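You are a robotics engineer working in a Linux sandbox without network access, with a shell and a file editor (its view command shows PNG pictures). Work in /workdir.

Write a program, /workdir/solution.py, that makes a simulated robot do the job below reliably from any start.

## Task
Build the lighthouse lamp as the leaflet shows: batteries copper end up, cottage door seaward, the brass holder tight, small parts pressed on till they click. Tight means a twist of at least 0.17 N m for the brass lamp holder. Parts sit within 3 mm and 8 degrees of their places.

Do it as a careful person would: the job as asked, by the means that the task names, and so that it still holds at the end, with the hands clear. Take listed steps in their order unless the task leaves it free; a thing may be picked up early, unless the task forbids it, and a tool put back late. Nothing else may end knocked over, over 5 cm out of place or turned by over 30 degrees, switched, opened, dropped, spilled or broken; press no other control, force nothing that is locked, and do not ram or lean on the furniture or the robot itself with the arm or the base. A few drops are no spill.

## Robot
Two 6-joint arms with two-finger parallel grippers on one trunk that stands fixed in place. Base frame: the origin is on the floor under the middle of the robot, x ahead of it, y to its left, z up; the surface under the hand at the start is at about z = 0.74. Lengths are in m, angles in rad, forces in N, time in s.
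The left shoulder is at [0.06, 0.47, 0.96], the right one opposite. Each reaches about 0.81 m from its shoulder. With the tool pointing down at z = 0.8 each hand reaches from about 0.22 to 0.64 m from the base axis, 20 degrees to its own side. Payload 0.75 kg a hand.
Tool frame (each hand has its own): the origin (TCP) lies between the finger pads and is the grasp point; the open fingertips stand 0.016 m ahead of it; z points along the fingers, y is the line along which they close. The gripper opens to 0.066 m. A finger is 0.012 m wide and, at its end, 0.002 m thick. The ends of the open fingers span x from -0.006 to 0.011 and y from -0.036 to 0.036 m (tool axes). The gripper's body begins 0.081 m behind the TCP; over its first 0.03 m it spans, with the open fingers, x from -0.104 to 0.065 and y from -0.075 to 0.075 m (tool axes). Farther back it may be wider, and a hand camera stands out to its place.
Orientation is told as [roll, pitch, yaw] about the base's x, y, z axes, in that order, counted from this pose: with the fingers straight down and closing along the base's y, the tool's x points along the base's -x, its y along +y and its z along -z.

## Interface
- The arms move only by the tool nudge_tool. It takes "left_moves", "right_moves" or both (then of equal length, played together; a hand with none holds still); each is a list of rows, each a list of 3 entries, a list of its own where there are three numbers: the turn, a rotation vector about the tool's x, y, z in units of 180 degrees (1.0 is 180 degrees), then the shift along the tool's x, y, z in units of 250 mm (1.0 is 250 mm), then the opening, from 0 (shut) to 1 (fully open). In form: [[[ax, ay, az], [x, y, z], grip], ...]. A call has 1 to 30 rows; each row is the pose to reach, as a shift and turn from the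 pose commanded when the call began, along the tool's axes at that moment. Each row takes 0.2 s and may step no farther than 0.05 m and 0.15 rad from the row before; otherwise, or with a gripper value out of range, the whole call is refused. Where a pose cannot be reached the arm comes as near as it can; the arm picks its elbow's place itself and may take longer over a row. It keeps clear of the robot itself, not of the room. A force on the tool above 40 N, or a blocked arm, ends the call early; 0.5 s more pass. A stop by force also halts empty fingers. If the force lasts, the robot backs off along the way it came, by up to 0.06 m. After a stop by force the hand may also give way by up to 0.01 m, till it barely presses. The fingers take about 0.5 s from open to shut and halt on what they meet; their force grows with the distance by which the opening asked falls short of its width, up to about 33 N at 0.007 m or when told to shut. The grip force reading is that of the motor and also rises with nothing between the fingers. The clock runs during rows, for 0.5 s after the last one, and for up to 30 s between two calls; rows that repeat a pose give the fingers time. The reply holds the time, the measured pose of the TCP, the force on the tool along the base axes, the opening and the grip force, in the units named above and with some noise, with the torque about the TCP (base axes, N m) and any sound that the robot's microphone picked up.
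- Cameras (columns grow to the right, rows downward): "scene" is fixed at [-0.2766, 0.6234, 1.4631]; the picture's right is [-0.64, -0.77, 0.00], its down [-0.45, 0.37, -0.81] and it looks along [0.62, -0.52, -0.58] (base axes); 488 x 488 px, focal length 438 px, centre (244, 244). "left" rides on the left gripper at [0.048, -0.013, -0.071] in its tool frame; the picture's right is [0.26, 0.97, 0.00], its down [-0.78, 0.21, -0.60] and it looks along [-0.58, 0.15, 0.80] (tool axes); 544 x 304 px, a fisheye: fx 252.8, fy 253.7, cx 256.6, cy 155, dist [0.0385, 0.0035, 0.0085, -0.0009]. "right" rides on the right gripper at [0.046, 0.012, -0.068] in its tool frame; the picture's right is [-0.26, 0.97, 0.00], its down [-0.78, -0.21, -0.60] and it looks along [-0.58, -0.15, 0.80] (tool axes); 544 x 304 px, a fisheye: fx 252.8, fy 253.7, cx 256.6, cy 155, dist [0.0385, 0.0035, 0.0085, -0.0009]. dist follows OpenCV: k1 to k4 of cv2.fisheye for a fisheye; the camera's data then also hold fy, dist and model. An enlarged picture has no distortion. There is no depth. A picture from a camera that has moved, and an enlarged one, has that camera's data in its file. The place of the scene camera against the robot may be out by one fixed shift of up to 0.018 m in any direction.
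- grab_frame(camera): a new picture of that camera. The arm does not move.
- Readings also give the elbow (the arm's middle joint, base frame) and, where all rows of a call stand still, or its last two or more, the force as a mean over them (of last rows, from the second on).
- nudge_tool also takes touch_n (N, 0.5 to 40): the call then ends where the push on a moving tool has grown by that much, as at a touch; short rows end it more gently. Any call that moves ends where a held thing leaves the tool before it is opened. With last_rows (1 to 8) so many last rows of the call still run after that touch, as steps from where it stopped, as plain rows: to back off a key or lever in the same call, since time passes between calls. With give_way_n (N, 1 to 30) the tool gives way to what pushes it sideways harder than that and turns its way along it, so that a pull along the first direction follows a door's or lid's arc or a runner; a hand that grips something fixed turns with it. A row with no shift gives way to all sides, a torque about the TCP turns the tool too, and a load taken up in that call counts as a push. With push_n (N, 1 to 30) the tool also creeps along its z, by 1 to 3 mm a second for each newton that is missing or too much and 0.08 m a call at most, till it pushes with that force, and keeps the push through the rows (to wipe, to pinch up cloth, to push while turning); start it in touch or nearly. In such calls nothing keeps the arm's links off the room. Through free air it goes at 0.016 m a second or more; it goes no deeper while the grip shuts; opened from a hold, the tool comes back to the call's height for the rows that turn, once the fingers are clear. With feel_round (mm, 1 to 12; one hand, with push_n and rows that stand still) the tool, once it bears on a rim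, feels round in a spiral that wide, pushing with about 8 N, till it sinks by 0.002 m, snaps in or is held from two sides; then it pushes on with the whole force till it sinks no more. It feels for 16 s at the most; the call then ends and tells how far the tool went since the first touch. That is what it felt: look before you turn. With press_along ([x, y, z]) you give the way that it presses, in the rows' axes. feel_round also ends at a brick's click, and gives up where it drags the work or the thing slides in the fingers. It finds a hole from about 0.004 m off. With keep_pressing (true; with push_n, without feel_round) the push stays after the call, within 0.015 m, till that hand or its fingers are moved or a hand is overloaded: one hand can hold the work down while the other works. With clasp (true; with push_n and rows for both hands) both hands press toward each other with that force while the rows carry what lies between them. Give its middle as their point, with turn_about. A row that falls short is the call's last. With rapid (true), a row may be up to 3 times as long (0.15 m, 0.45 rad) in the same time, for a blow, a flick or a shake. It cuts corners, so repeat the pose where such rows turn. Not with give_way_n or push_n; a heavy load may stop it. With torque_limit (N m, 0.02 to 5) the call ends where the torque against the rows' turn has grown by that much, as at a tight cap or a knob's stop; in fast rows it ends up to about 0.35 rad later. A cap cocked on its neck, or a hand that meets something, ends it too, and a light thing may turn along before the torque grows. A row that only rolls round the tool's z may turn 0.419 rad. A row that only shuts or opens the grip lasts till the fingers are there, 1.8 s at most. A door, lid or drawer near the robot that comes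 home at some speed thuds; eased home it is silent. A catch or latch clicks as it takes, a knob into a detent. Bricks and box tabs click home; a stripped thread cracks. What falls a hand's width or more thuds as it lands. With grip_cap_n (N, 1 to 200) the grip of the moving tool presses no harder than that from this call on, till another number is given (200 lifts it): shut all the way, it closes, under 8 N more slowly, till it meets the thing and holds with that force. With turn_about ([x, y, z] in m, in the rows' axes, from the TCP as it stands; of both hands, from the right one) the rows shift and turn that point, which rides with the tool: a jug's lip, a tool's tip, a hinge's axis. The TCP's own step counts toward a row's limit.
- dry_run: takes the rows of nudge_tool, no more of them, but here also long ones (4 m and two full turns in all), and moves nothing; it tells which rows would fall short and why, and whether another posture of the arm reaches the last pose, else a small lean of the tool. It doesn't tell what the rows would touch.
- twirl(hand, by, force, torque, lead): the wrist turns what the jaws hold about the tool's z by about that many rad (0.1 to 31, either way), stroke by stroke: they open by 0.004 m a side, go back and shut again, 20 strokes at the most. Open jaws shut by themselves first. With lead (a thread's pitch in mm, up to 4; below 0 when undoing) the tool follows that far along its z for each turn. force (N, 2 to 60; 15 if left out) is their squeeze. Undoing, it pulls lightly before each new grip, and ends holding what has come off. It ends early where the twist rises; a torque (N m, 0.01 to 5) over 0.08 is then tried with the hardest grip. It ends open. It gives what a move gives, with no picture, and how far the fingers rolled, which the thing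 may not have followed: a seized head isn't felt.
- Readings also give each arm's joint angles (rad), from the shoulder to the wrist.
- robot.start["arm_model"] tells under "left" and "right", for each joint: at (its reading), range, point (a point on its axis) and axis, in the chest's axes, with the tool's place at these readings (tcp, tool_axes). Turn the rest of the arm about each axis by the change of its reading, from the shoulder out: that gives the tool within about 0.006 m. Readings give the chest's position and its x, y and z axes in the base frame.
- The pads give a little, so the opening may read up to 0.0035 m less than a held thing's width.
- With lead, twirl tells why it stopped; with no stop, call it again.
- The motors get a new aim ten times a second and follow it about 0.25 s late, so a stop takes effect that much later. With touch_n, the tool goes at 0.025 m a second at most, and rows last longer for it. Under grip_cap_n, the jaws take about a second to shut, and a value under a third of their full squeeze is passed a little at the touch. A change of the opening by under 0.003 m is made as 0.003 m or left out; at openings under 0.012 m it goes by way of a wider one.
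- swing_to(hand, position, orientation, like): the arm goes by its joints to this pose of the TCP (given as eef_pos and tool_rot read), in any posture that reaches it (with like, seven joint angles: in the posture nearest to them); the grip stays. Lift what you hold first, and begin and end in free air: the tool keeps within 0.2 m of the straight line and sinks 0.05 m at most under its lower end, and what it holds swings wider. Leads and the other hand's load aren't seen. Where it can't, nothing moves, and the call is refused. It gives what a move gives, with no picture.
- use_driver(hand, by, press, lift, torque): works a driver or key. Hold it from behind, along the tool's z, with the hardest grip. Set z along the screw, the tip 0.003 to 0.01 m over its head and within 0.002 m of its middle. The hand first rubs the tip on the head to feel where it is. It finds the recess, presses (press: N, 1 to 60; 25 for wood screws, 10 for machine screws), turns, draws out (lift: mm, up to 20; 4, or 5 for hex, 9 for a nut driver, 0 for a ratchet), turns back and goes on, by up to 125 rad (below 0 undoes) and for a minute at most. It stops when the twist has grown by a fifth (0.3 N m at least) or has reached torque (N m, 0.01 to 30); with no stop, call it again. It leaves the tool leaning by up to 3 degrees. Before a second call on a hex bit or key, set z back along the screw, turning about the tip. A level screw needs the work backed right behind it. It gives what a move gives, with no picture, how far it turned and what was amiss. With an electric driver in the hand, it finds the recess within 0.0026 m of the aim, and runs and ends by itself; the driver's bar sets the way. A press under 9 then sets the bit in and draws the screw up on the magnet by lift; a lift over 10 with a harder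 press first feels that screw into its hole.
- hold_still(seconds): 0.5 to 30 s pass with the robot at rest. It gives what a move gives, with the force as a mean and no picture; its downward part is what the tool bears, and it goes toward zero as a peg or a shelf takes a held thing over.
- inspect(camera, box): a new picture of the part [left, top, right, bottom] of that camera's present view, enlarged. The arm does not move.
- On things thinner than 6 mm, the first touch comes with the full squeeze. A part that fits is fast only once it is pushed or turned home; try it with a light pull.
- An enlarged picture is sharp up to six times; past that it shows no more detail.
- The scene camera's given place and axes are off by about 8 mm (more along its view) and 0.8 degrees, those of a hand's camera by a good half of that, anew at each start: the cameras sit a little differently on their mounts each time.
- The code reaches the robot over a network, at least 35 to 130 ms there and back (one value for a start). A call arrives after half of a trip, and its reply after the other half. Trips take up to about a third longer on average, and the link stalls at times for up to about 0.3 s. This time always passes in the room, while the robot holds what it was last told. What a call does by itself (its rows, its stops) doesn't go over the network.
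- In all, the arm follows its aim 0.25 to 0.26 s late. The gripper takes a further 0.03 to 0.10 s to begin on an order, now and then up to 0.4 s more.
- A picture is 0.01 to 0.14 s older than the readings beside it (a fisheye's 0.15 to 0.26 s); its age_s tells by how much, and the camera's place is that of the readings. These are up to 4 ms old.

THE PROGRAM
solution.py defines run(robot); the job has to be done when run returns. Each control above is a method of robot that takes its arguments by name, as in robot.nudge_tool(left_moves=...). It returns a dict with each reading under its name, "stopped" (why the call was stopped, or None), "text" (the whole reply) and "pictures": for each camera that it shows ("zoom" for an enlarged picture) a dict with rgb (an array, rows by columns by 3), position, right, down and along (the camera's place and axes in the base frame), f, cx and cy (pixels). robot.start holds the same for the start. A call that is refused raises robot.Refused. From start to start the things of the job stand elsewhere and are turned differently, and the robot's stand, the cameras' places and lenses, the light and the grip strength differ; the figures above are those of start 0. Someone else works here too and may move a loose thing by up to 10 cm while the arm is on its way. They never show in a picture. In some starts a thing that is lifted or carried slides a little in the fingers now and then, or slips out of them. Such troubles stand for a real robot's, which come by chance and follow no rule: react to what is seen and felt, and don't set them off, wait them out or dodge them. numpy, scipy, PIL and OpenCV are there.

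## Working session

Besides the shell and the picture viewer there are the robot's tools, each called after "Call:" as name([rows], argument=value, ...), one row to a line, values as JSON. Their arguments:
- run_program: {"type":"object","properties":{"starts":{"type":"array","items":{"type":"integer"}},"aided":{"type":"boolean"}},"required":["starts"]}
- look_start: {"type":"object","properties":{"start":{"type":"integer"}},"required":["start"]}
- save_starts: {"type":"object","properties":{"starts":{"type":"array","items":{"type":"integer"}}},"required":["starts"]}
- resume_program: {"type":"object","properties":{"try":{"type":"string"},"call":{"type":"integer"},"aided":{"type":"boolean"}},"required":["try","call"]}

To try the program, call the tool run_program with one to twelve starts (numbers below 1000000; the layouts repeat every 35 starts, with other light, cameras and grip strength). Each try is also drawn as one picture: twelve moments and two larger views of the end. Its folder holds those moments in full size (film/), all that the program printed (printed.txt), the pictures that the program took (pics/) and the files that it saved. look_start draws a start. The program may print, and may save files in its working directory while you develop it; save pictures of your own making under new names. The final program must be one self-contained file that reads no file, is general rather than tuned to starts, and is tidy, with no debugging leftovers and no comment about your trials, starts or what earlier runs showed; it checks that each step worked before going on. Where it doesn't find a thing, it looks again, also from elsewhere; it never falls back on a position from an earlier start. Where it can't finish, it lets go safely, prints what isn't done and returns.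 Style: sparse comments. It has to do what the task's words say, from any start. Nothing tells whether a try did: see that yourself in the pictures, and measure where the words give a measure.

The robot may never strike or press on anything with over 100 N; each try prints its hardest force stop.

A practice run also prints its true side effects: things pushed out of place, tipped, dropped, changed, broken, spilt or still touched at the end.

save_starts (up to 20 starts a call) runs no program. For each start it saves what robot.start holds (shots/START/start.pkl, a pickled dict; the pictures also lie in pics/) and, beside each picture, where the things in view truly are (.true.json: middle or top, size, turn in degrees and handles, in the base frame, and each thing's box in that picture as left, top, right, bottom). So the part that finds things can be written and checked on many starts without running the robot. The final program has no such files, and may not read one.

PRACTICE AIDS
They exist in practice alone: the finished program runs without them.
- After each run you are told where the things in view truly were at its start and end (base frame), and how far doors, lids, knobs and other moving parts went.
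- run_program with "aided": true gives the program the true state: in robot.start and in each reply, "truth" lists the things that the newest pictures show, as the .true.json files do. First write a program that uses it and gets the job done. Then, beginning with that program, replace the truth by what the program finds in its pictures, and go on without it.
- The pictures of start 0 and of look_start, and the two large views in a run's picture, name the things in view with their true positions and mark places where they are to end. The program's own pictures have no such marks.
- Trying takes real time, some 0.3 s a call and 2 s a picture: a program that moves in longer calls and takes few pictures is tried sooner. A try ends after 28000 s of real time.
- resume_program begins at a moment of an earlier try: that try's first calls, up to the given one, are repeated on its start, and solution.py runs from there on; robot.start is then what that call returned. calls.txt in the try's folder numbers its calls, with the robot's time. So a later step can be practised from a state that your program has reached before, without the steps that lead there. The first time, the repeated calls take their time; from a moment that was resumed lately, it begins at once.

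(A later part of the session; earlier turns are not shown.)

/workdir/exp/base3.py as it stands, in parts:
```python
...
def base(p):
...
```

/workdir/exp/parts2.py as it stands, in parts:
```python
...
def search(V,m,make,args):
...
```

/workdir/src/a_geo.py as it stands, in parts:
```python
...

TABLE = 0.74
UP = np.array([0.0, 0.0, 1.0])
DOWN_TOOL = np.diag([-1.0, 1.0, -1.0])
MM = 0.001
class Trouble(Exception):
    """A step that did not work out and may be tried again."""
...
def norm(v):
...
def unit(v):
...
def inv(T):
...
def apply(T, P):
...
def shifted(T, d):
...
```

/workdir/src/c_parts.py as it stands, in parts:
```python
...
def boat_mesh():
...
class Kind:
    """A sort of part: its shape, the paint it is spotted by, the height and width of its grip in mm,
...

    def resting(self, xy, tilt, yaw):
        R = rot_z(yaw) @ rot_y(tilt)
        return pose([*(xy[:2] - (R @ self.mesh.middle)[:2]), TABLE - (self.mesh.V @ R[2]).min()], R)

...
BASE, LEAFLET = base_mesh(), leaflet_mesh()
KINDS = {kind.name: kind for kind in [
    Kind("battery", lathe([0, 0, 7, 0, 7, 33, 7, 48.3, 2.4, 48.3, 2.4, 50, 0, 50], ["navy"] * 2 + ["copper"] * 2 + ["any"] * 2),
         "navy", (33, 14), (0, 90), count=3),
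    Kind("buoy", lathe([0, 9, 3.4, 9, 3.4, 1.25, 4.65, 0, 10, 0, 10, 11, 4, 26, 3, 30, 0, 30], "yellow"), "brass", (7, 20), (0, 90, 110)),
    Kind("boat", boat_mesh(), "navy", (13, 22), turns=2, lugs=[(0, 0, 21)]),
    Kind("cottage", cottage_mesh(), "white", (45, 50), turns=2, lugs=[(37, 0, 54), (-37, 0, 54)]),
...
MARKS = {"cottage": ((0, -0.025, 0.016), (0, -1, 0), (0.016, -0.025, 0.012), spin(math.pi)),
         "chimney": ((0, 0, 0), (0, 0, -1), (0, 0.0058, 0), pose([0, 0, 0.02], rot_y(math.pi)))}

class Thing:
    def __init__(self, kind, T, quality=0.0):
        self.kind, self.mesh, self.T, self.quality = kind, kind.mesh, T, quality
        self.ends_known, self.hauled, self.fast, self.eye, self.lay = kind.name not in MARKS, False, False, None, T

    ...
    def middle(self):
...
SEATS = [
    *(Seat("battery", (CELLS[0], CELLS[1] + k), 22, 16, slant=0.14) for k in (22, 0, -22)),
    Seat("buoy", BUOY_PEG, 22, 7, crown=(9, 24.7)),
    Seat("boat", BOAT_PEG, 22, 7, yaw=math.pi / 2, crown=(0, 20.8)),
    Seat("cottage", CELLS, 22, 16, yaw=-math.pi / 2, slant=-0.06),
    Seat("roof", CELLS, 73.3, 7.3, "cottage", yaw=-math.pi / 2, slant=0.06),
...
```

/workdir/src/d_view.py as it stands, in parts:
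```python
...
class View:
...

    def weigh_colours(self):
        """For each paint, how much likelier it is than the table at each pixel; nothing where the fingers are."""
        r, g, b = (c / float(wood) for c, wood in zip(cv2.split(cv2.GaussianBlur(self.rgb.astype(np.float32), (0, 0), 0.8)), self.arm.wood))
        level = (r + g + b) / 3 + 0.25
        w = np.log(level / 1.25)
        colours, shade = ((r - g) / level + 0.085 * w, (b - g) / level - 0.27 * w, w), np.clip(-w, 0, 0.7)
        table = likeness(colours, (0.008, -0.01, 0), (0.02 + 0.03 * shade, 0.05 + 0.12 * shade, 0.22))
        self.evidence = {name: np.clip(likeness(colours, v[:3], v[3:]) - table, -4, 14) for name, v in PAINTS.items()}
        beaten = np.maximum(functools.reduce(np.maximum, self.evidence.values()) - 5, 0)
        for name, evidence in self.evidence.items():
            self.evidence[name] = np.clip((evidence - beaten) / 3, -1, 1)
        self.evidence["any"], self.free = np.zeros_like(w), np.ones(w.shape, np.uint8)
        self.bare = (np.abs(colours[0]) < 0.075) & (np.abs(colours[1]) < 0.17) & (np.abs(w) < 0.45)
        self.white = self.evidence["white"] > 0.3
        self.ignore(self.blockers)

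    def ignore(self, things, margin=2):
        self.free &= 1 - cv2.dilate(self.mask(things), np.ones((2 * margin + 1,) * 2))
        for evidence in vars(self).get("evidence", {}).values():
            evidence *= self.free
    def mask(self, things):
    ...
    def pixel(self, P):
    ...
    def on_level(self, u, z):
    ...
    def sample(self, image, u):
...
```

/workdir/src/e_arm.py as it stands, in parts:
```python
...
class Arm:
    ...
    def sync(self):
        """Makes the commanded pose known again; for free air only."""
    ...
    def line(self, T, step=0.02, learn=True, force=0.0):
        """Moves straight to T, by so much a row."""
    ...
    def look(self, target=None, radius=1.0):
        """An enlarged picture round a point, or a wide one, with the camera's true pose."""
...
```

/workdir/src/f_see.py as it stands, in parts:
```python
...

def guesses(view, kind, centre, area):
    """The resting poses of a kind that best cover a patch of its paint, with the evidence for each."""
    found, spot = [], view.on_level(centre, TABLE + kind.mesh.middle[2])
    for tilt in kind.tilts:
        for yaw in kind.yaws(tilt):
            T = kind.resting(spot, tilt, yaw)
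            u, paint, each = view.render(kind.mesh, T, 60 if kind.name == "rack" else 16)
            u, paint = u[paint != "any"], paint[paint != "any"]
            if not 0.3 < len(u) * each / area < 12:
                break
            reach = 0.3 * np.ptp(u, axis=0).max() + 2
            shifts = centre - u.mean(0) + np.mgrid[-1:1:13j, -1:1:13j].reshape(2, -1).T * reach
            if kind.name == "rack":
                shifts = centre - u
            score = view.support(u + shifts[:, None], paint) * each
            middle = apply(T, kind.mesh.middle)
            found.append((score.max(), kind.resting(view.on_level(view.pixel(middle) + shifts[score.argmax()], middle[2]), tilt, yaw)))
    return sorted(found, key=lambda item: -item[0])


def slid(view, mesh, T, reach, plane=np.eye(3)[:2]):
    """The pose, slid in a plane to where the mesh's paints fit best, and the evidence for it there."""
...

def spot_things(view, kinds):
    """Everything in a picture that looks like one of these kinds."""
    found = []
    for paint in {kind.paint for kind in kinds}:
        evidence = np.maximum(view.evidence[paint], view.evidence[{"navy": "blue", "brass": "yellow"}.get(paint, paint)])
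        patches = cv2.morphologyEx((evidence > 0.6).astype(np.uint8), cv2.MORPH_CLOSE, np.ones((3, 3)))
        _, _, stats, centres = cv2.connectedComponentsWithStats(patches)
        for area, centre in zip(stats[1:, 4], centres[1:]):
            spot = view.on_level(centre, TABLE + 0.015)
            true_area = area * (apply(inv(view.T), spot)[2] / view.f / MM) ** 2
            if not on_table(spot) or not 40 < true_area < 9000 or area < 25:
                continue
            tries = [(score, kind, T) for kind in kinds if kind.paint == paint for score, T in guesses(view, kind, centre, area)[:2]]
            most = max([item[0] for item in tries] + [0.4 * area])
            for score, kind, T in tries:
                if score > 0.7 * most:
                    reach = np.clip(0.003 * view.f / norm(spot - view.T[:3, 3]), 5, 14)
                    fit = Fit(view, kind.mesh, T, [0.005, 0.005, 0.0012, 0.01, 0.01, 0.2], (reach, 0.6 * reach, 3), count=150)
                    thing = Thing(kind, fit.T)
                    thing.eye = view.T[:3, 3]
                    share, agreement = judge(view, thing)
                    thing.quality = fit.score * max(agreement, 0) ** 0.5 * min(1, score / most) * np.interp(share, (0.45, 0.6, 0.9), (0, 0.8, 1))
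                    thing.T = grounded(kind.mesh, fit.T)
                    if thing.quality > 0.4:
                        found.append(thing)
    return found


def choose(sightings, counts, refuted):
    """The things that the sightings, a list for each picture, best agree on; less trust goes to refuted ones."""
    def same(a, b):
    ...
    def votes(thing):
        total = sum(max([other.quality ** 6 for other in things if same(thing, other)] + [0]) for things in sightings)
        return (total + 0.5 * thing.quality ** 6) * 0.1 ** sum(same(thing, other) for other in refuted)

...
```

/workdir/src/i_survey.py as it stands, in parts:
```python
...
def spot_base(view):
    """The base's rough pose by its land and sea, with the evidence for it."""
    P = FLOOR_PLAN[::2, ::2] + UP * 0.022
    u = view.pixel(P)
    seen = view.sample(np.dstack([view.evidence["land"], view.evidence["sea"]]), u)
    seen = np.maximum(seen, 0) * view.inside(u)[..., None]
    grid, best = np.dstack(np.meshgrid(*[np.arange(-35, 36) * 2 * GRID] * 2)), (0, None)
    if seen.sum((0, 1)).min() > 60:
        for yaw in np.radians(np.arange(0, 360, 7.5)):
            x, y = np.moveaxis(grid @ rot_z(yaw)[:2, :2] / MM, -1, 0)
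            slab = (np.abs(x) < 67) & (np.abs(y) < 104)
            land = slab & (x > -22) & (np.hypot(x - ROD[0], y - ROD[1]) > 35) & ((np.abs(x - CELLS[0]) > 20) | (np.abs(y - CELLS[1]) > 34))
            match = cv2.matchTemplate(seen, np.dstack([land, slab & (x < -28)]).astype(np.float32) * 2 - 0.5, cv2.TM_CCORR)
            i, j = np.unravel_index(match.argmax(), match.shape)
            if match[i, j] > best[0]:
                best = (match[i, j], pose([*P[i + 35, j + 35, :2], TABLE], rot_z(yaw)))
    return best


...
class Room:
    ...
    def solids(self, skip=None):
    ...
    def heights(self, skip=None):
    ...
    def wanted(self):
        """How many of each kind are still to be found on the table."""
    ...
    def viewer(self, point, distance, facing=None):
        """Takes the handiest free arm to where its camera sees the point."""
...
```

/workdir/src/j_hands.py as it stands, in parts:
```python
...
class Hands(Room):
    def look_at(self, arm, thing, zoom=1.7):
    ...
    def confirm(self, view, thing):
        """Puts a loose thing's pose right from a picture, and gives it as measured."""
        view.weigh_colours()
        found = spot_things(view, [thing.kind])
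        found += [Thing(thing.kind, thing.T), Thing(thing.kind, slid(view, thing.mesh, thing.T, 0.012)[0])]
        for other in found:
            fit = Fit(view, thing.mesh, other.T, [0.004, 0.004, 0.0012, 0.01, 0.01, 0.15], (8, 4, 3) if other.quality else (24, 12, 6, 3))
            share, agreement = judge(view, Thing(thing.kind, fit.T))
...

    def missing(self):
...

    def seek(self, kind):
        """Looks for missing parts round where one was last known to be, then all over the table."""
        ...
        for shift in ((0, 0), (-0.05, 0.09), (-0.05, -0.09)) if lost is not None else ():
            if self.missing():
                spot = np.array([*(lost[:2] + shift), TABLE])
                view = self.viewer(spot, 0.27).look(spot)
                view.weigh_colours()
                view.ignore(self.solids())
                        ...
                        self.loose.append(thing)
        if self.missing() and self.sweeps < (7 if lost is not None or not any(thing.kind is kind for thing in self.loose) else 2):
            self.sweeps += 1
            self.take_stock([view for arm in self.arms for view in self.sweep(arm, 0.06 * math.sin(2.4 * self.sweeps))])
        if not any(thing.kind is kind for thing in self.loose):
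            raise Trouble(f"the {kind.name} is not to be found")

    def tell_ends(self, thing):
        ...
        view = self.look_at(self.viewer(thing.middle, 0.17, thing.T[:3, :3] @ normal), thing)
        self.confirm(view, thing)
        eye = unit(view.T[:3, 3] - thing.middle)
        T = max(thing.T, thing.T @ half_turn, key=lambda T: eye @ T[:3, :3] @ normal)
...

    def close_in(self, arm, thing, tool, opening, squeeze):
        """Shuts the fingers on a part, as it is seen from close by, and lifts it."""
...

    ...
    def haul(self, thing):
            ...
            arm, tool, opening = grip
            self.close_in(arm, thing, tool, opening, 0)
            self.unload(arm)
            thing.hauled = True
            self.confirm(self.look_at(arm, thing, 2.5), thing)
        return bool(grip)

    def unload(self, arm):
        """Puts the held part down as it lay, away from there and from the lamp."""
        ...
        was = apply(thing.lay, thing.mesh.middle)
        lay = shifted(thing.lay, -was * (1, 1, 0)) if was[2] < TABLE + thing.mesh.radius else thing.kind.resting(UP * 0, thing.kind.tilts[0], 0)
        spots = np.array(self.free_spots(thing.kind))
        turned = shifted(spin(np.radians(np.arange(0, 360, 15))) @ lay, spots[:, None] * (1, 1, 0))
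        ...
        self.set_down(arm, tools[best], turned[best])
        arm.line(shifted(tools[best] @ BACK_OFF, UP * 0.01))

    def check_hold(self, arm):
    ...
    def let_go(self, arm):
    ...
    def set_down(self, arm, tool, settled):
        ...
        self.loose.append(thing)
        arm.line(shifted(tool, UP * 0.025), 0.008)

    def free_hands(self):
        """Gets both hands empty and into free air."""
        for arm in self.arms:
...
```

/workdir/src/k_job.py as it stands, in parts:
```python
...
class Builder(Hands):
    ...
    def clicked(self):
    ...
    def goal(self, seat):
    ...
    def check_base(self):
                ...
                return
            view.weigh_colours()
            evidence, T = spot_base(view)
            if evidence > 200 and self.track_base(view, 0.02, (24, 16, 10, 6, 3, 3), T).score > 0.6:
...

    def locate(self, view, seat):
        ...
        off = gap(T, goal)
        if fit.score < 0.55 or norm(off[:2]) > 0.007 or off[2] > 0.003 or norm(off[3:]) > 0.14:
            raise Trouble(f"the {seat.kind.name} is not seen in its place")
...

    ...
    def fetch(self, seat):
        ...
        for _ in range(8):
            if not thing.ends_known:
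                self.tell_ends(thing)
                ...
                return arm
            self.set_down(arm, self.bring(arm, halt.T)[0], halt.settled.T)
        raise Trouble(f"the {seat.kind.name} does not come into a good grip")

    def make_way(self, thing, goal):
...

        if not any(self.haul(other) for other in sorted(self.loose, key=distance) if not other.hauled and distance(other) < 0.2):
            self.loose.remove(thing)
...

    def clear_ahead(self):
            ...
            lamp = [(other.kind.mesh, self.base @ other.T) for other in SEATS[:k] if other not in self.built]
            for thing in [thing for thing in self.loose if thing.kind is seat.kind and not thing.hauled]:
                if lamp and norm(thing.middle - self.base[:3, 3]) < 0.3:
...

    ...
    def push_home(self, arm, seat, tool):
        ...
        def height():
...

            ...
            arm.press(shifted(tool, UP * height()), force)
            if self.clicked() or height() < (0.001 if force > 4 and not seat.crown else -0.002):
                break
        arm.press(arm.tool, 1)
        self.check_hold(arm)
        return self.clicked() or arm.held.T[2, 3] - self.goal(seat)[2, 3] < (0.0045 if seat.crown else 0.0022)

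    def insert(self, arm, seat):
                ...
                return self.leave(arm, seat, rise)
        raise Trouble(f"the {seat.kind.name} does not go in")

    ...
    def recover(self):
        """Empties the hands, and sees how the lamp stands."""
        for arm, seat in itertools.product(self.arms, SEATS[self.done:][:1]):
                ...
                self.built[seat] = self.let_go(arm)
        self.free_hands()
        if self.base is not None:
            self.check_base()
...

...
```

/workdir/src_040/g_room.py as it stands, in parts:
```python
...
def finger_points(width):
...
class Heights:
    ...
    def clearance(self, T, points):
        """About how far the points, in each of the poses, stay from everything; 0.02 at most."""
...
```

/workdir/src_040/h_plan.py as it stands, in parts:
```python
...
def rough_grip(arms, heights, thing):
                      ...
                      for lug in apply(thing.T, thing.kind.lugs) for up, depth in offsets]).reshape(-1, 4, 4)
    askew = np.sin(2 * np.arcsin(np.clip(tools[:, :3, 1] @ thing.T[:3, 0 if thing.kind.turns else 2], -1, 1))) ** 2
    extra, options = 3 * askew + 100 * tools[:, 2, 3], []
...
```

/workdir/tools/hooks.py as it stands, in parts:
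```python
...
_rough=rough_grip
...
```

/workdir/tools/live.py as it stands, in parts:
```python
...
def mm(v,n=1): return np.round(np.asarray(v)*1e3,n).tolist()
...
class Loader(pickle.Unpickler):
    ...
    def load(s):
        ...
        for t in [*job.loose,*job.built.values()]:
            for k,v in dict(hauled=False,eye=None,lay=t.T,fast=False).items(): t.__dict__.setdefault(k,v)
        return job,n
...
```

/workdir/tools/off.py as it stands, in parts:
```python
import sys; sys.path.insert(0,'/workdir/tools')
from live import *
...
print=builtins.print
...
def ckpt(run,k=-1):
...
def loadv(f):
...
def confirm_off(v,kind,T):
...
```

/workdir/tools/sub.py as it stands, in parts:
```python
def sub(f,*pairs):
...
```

View /workdir/v/g.png

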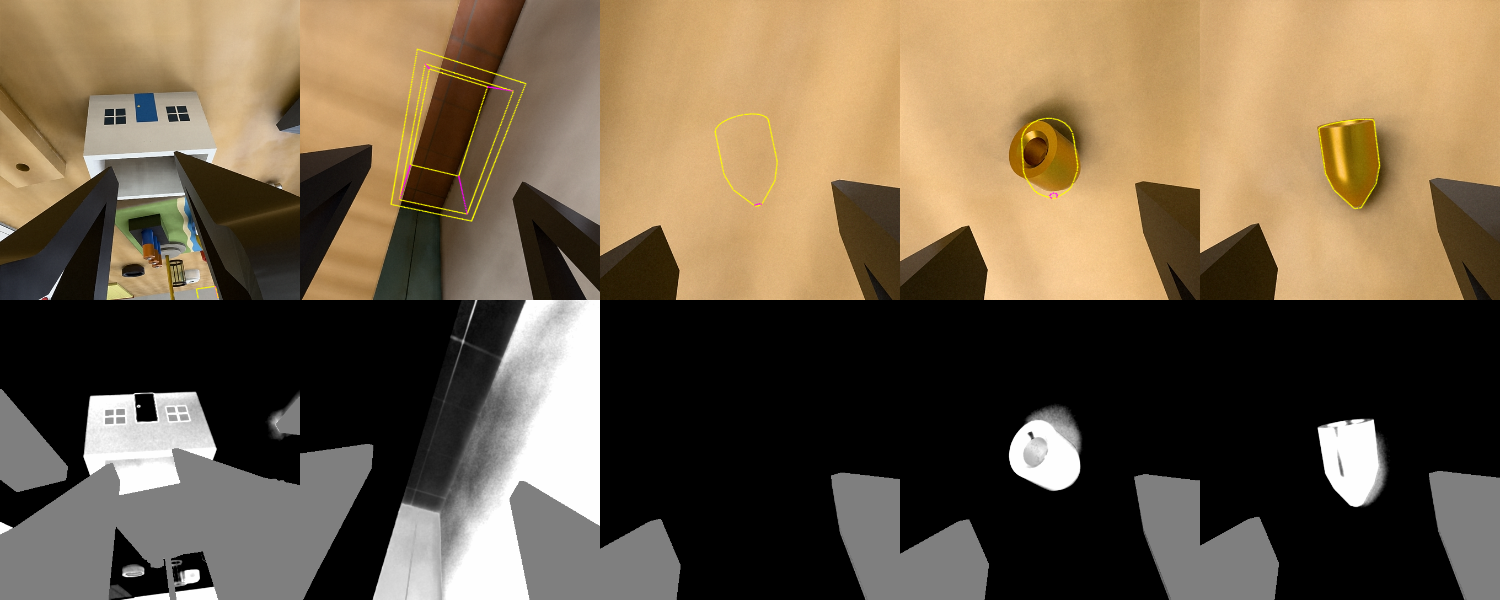

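```bash
cd /workdir; cat > /tmp/e3.py <<'EOF'
import sys; sys.path.insert(0,'/workdir/tools')
from sub import sub
sub('c_parts.py',
 'Kind("boat", boat_mesh(), "navy", (13, 22)','Kind("boat", boat_mesh(), "navy", (10, 22)',
 '"chimney": ((0, 0, 0), (0, 0, -1)','"chimney": ((0, 0, 0.0015), (0, 0, -1)',
 'self.ends_known, self.hauled, self.fast, self.eye, self.lay = kind.name not in MARKS, False, False, None, T',
 'self.ends_known, self.hauls, self.fast, self.eye, self.lay = False, 0, False, None, T',
 'def resting(self, xy, tilt, yaw):','def resting(self, xy, tilt, yaw, level=TABLE):',
 'TABLE - (self.mesh.V @ R[2]).min()','level - (self.mesh.V @ R[2]).min()')
sub('d_view.py',
 '''    def weigh_colours(self):
        """For each paint, how much likelier it is than the table at each pixel; nothing where the fingers are."""''',
 '''    def weigh_colours(self, spared=()):
        """For each paint, how much likelier it is than the table at each pixel; nothing where the blockers are."""''',
 '''        self.ignore(self.blockers)

    def ignore(self, things, margin=2):
        self.free &= 1 - cv2.dilate(self.mask(things), np.ones((2 * margin + 1,) * 2))
''','''        self.ignore(self.blockers[:1])
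        self.ignore(self.blockers[1:], spared=spared)

    def ignore(self, things, margin=2, spared=()):
        self.free &= (1 - cv2.dilate(self.mask(things), np.ones((2 * margin + 1,) * 2))) | self.mask(spared)
''')
sub('f_see.py',
 'def guesses(view, kind, centre, area):','def guesses(view, kind, centre, area, level):',
 'view.on_level(centre, TABLE + kind.mesh.middle[2])','view.on_level(centre, level + kind.mesh.middle[2])',
 'T = kind.resting(spot, tilt, yaw)\n','T = kind.resting(spot, tilt, yaw, level)\n',
 '''            found.append((score.max(), kind.resting(view.on_level(view.pixel(middle) + shifts[score.argmax()], middle[2]), tilt, yaw)))''',
 '''            found.append((score.max(), shifted(T, view.on_level(view.pixel(middle) + shifts[score.argmax()], middle[2]) - middle)))''',
 '''def spot_things(view, kinds):
    """Everything in a picture that looks like one of these kinds."""''',
 '''def spot_things(view, kinds, keep=2, level=TABLE):
    """Everything in a picture that looks like one of these kinds; so many guesses are kept for each patch and kind."""''',
 'view.on_level(centre, TABLE + 0.015)','view.on_level(centre, level + 0.015)',
 'guesses(view, kind, centre, area)[:2]]','guesses(view, kind, centre, area, level)[:keep]]',
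 '''        return (total + 0.5 * thing.quality ** 6) * 0.1 ** sum(same(thing, other) for other in refuted)''',
 '''        doubts = sum(same(thing, other) and abs(thing.tilt - other.tilt) < 0.5 for other in refuted)
        return (total + 0.5 * thing.quality ** 6) * 0.1 ** doubts''')
sub('h_plan.py',
 '''    askew = np.sin(''','''    tools = tools[heights.clearance(tools, finger_points(0)) < 0]
    askew = np.sin(''')
sub('j_hands.py',
 ('        view.weigh_colours()\n        found = spot_things(view, [thing.kind])','        for other in found:'),
'''        view.weigh_colours([(thing.mesh, thing.T)])
        found = [other for other in spot_things(view, [thing.kind], 4) if norm(other.middle - thing.middle) < 0.13]
        found += [Thing(thing.kind, thing.T), Thing(thing.kind, slid(view, thing.mesh, thing.T, 0.012)[0])]
        if thing.kind.name == "chimney":
            found += [Thing(thing.kind, other.T @ MARKS["chimney"][3]) for other in found]
''',
 ('    def seek(self, kind):','        if self.missing() and self.sweeps'),
'''    def search(self, spot):
        """Looks for the missing parts round a spot, on the table and on the base."""
        view = self.viewer(spot, 0.27).look(spot)
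        paints = {kind.paint for kind in self.missing()}
        for level in (TABLE, DECK):
            view.weigh_colours()
            view.ignore([solid for solid in self.solids() if level == TABLE or solid[0] is not BASE])
            found = spot_things(view, [kind for kind in KINDS.values() if kind.paint in paints], 3, level)
            found = [thing for thing in found if norm(thing.middle - spot) < 0.25 and thing.quality > 0.55
                     and (level == DECK) == (np.abs(apply(inv(self.base), thing.middle)[:2]) < BASE.V.max(0)[:2]).all()]
            for thing in choose([found], self.wanted(), self.refuted):
                if thing.kind in self.missing():
                    self.loose.append(thing)

    def seek(self, kind):
        """Looks for missing parts round where one was last known to be, then all over the table."""
        lost, self.lost = self.lost, None
        for shift in ((0, 0), (-0.05, 0.09), (-0.05, -0.09)) if lost is not None else ():
            if self.missing():
                self.search(np.array([*(lost[:2] + shift), TABLE]))
''',
 '''        if self.missing() and self.sweeps < (7''','''        if self.missing() and self.sweeps < (7''',
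 '''        if not any(thing.kind is kind for thing in self.loose):
            raise Trouble(f"the {kind.name} is not to be found")''',
 '''            if self.missing():
                self.search(self.base[:3, 3])
        if not any(thing.kind is kind for thing in self.loose):
            raise Trouble(f"the {kind.name} is not to be found")''',
 '''            self.close_in(arm, thing, tool, opening, 0)
            self.unload(arm)
            thing.hauled = True
''','''            thing.hauls += 1
            self.close_in(arm, thing, tool, opening, 0)
            self.unload(arm)
            thing.hauls += 1
''')
sub('a_geo.py','TABLE = 0.74\n','TABLE = 0.74\nDECK = TABLE + 0.022\n')
sub('i_survey.py','P = FLOOR_PLAN[::2, ::2] + UP * 0.022','P = FLOOR_PLAN[::2, ::2] + UP * (DECK - TABLE)')
sub('k_job.py',
 'if not thing.ends_known:','if seat.kind.name in MARKS and not thing.ends_known:',
 'if not other.hauled and distance','if other.hauls < 2 and distance',
 'thing.kind is seat.kind and not thing.hauled]','thing.kind is seat.kind and thing.hauls < 2]',
 '''        if fit.score < 0.55 or norm(off[:2]) > 0.007 or off[2] > 0.003 or norm(off[3:]) > 0.14:''',
 '''        play = 1.5 if seat.crown else 1.0
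        if fit.score < 0.55 or norm(off[:2]) > 0.007 or off[2] > 0.0026 * play or norm(off[3:]) > 0.09 * play:''',
 '''            if self.clicked() or height() < (0.001 if force > 4 and not seat.crown else -0.002):
''','''            if self.clicked() or height() < (0.001 if force > 4 and not seat.crown else -0.002) or force > 8 and height() > 0.003:
''',
 '(0.0045 if seat.crown else 0.0022)','(0.003 if seat.crown else 0.0022)',
 '''        raise Trouble(f"the {seat.kind.name} does not go in")''','''        arm.held.ends_known = False
        raise Trouble(f"the {seat.kind.name} does not go in")''',
 ('        """Empties the hands, and sees how the lamp stands."""','        self.free_hands()\n        if self.base is not None'),
'''        """Empties the hands, and sees how the lamp stands. A part that has clicked in or slipped out over its seat is left there."""
        for arm, seat in itertools.product(self.arms, SEATS[self.done:][:1]):
            arm.sync()
            if arm.held and arm.held.kind is seat.kind and norm((arm.tool @ arm.hold - self.goal(seat))[:2, 3]) < 0.02:
                if arm.empty or self.clicked():
                    self.built[seat] = self.let_go(arm)
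                    self.built[seat].T = self.goal(seat)
''')
sub('/workdir/tools/live.py','dict(hauled=False,','dict(hauls=0,')
EOF
python3 /tmp/e3.py; python3 tools/build.py; grep -n hauled src/*.py; python3 exp/ends.py chimney; python3 exp/ends.py cottage | awk '{printf "%s %s %s|", $2,$4,$(NF-2)}'; python3 - <<'EOF'
import sys; sys.path.insert(0,'/workdir/tools')
from off import *
for run,pat in(('041_start13','0301_refit'),('041_start17','0812_refit'),('041_start12','0267_refit')):
    f=glob.glob(f'/workdir/runs/{run}/views/{pat}*')[0]; v,p=loadv(f); kind=KINDS[p['things'][0][0]]
    try: th=confirm_off(v,kind,p['things'][0][1]); print('   ',mm(th.middle,0),th.quality,th.tilt)
    except Trouble as e: print('   ',e)
EOF
```

```text
1923 lines, longest 157
uns/038_start1 0.99 cos 0.71 [52. 52.] 1.01 [0.56 0.99]
uns/038_start2 0.95 cos 0.79 [23. 58.] 0.4 [0.96 0.76]
uns/038_start4 0.98 cos 0.71 [59. 58.] 1.01 [0.54 0.99]
uns/038_start6 0.92 cos 0.83 [10. 50.] 0.19 [0.95 0.35]
uns/040_start1 0.98 cos 0.82 [47. 47.] 1.01 [0.59 0.98]
uns/040_start2 1.0 cos 0.06 [134. 116.] 1.15 [0.9 1. ]
uns/040_start7 0.99 cos 0.82 [47. 47.] 0.99 [0.36 0.99]
uns/040_start8 0.98 cos 0.71 [40. 65.] 0.6 [0.38 0.72]
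ns/041_start10 0.99 cos 0.71 [31. 65.] 0.48 [0.99 0.71]
ns/041_start11 0.98 cos 0.82 [57. 57.] 1.0 [0.42 0.98]
ns/041_start13 0.95 cos 0.83 [23. 68.] 0.34 [0.96 0.83]
ns/041_start14 0.96 cos 0.71 [38. 75.] 0.51 [0.97 0.47]
ns/041_start15 0.98 cos 0.82 [56. 54.] 1.03 [0.37 0.98]
ns/041_start16 0.99 cos 0.39 [63. 59.] 1.07 [0.73 1.  ]
ns/041_start17 0.97 cos 0.71 [24. 71.] 0.34 [0.99 0.7 ]
uns/041_start9 0.98 cos 0.72 [19. 59.] 0.31 [0.98 0.77]
0.83 0.8 0.44|0.91 0.69 0.44|0.8 0.8 0.42|0.91 0.78 1.05|0.86 0.69 0.44|0.99 0.68 1.09|0.94 0.69 1.05|0.94 0.8 1.12|0.98 0.77 1.14|0.94 0.71 1.01|0.9 0.46 1.1|0.8 0.7 0.44|0.9 0.7 0.43|0.98 0.8 1.07|0.9 0.7 0.45|0.88 0.71 0.47|1.0 0.7 1.03|    [397.0, -308.0, 770.0] 0.7958539939904208 0.0066913552788871716
    the finial is not where it was
    [366.0, 97.0, 774.0] 0.8478959612073408 0.007462802672081555
```

```bash
cd /workdir; cat > /tmp/e4.py <<'EOF'
import sys; sys.path.insert(0,'/workdir/tools')
from sub import sub
sub('j_hands.py',
 ('        self.confirm(view, thing)\n        eye = unit','    def close_in('),
'''        T = self.confirm(view, thing)
        eye = unit(view.T[:3, 3] - thing.middle)
        turn = max(np.eye(4), half_turn, key=lambda turn: eye @ (T @ turn)[:3, :3] @ normal)
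        if eye @ (T @ turn)[:3, :3] @ normal < 0.3:
            raise Trouble(f"the {thing.kind.name}'s ends are out of sight")
        tones = view.sample(view.tones, view.pixel(apply(T @ turn, [mark, plain]))[None])[0, :, 0]
        thing.T, thing.ends_known = thing.T @ (turn if tones[0] < 0.78 * tones[1] else turn @ half_turn), True

''',
 ('        lay = shifted(thing.lay, -was * (1, 1, 0)) if','        spots = np.array('),
 '        lay = shifted(thing.lay, (*-was[:2], TABLE - apply(thing.lay, thing.mesh.V)[:, 2].min()))\n',
 '''        arm.line(shifted(tools[best] @ BACK_OFF, UP * 0.01))
''','',
 '''        arm.line(shifted(tool, UP * 0.025), 0.008)

    def free_hands''','''        arm.line(shifted(tool, UP * 0.025), 0.008)
        arm.line(shifted(tool @ BACK_OFF, UP * 0.01))

    def free_hands''')
sub('k_job.py','''halt.settled.T)
''','''halt.settled.T)
            self.confirm(self.look_at(arm, thing, 2.5), thing)
''')
EOF
python3 /tmp/e4.py; python3 tools/build.py; python3 - <<'EOF'
import sys; sys.path.insert(0,'/workdir/tools'); sys.path.insert(0,'/workdir/exp')
from off import *
import live
# search on a saved wide view of the base, with the boat left on its peg
job=ckpt('041_start12',4); v,p=loadv(glob.glob('runs/041_start12/views/0269_site*')[0]); v.blockers=v.blockers[:1]
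job.loose=[t for t in job.loose if t.kind.name not in('boat',)]
class A:
    def look(s,*a): return v
job.viewer=lambda *a:A(); print([k.name for k in job.missing()]); t=time.time(); job.search(job.base[:3,3]); print([(t.kind.name,mm(t.middle,0),t.quality) for t in job.loose[-1:]],time.time()-t)
for run,k in(('041_start12',4),('041_start10',0)):
    job=ckpt(run,k)
    for th in job.loose:
        if th.kind.name in('cottage','glass','ring 59','holder','finial'):
            r=live._rough(job.arms,job.heights(),th); print(th.kind.name,r and (mm(apply(inv(th.T)@r[1],[.004,0,.0161]),0),r[2]))
EOF
```

```text
1924 lines, longest 157
['boat']
[('glass', [272.0, 343.0, 767.0], np.float64(0.7785839796953782))] 0.21103644371032715
cottage ([37.0, 0.0, 44.0], 0.026)
ring 59 ([-0.0, -0.0, 3.0], 0.066)
finial ([1.0, 0.0, 9.0], 0.034)
holder ([-2.0, -0.0, 5.0], 0.042)
glass ([-2.0, 1.0, 17.0], 0.058)
cottage ([-3.0, 0.0, 20.0], 0.066)
ring 59 ([-0.0, -0.0, 3.0], 0.066)
finial ([4.0, 0.0, 10.0], 0.034)
holder ([-2.0, -0.0, 5.0], 0.042)
glass ([-2.0, 1.0, 17.0], 0.058)
```

```bash
cd /workdir && ls && wc -l src/*.py && python3 tools/build.py && cat tools/main.py | head -80
```

```text
exp
pics
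runs
shots
solution.py
src
src_038
src_040
start0
tools
v
  108 src/a_geo.py
   99 src/b_mesh.py
  172 src/c_parts.py
  179 src/d_view.py
  219 src/e_arm.py
  100 src/f_see.py
  103 src/g_room.py
  152 src/h_plan.py
  207 src/i_survey.py
  220 src/j_hands.py
  365 src/k_job.py
 1924 total
1924 lines, longest 157
import os
os.environ['OMP_NUM_THREADS']=os.environ['OPENBLAS_NUM_THREADS']='1'
import sys; sys.path.insert(0,'/workdir/tools')
from live import *
import traceback, resource
cv2.setNumThreads(1)
def run(robot):
    REC[0]=rb=Rec(robot); t=time.time()
    try:
        job=restore(robot.start) if robot.start['time']>1 else Builder(rb)
        job.build(); undone=SEATS[job.done:]
        log('END',[s.kind.name for s in undone],round(time.time()-t),'s real',round(time.process_time()),'s cpu',resource.getrusage(0).ru_maxrss//1024,'MB')
    except Exception: log(traceback.format_exc()[-1200:])
```

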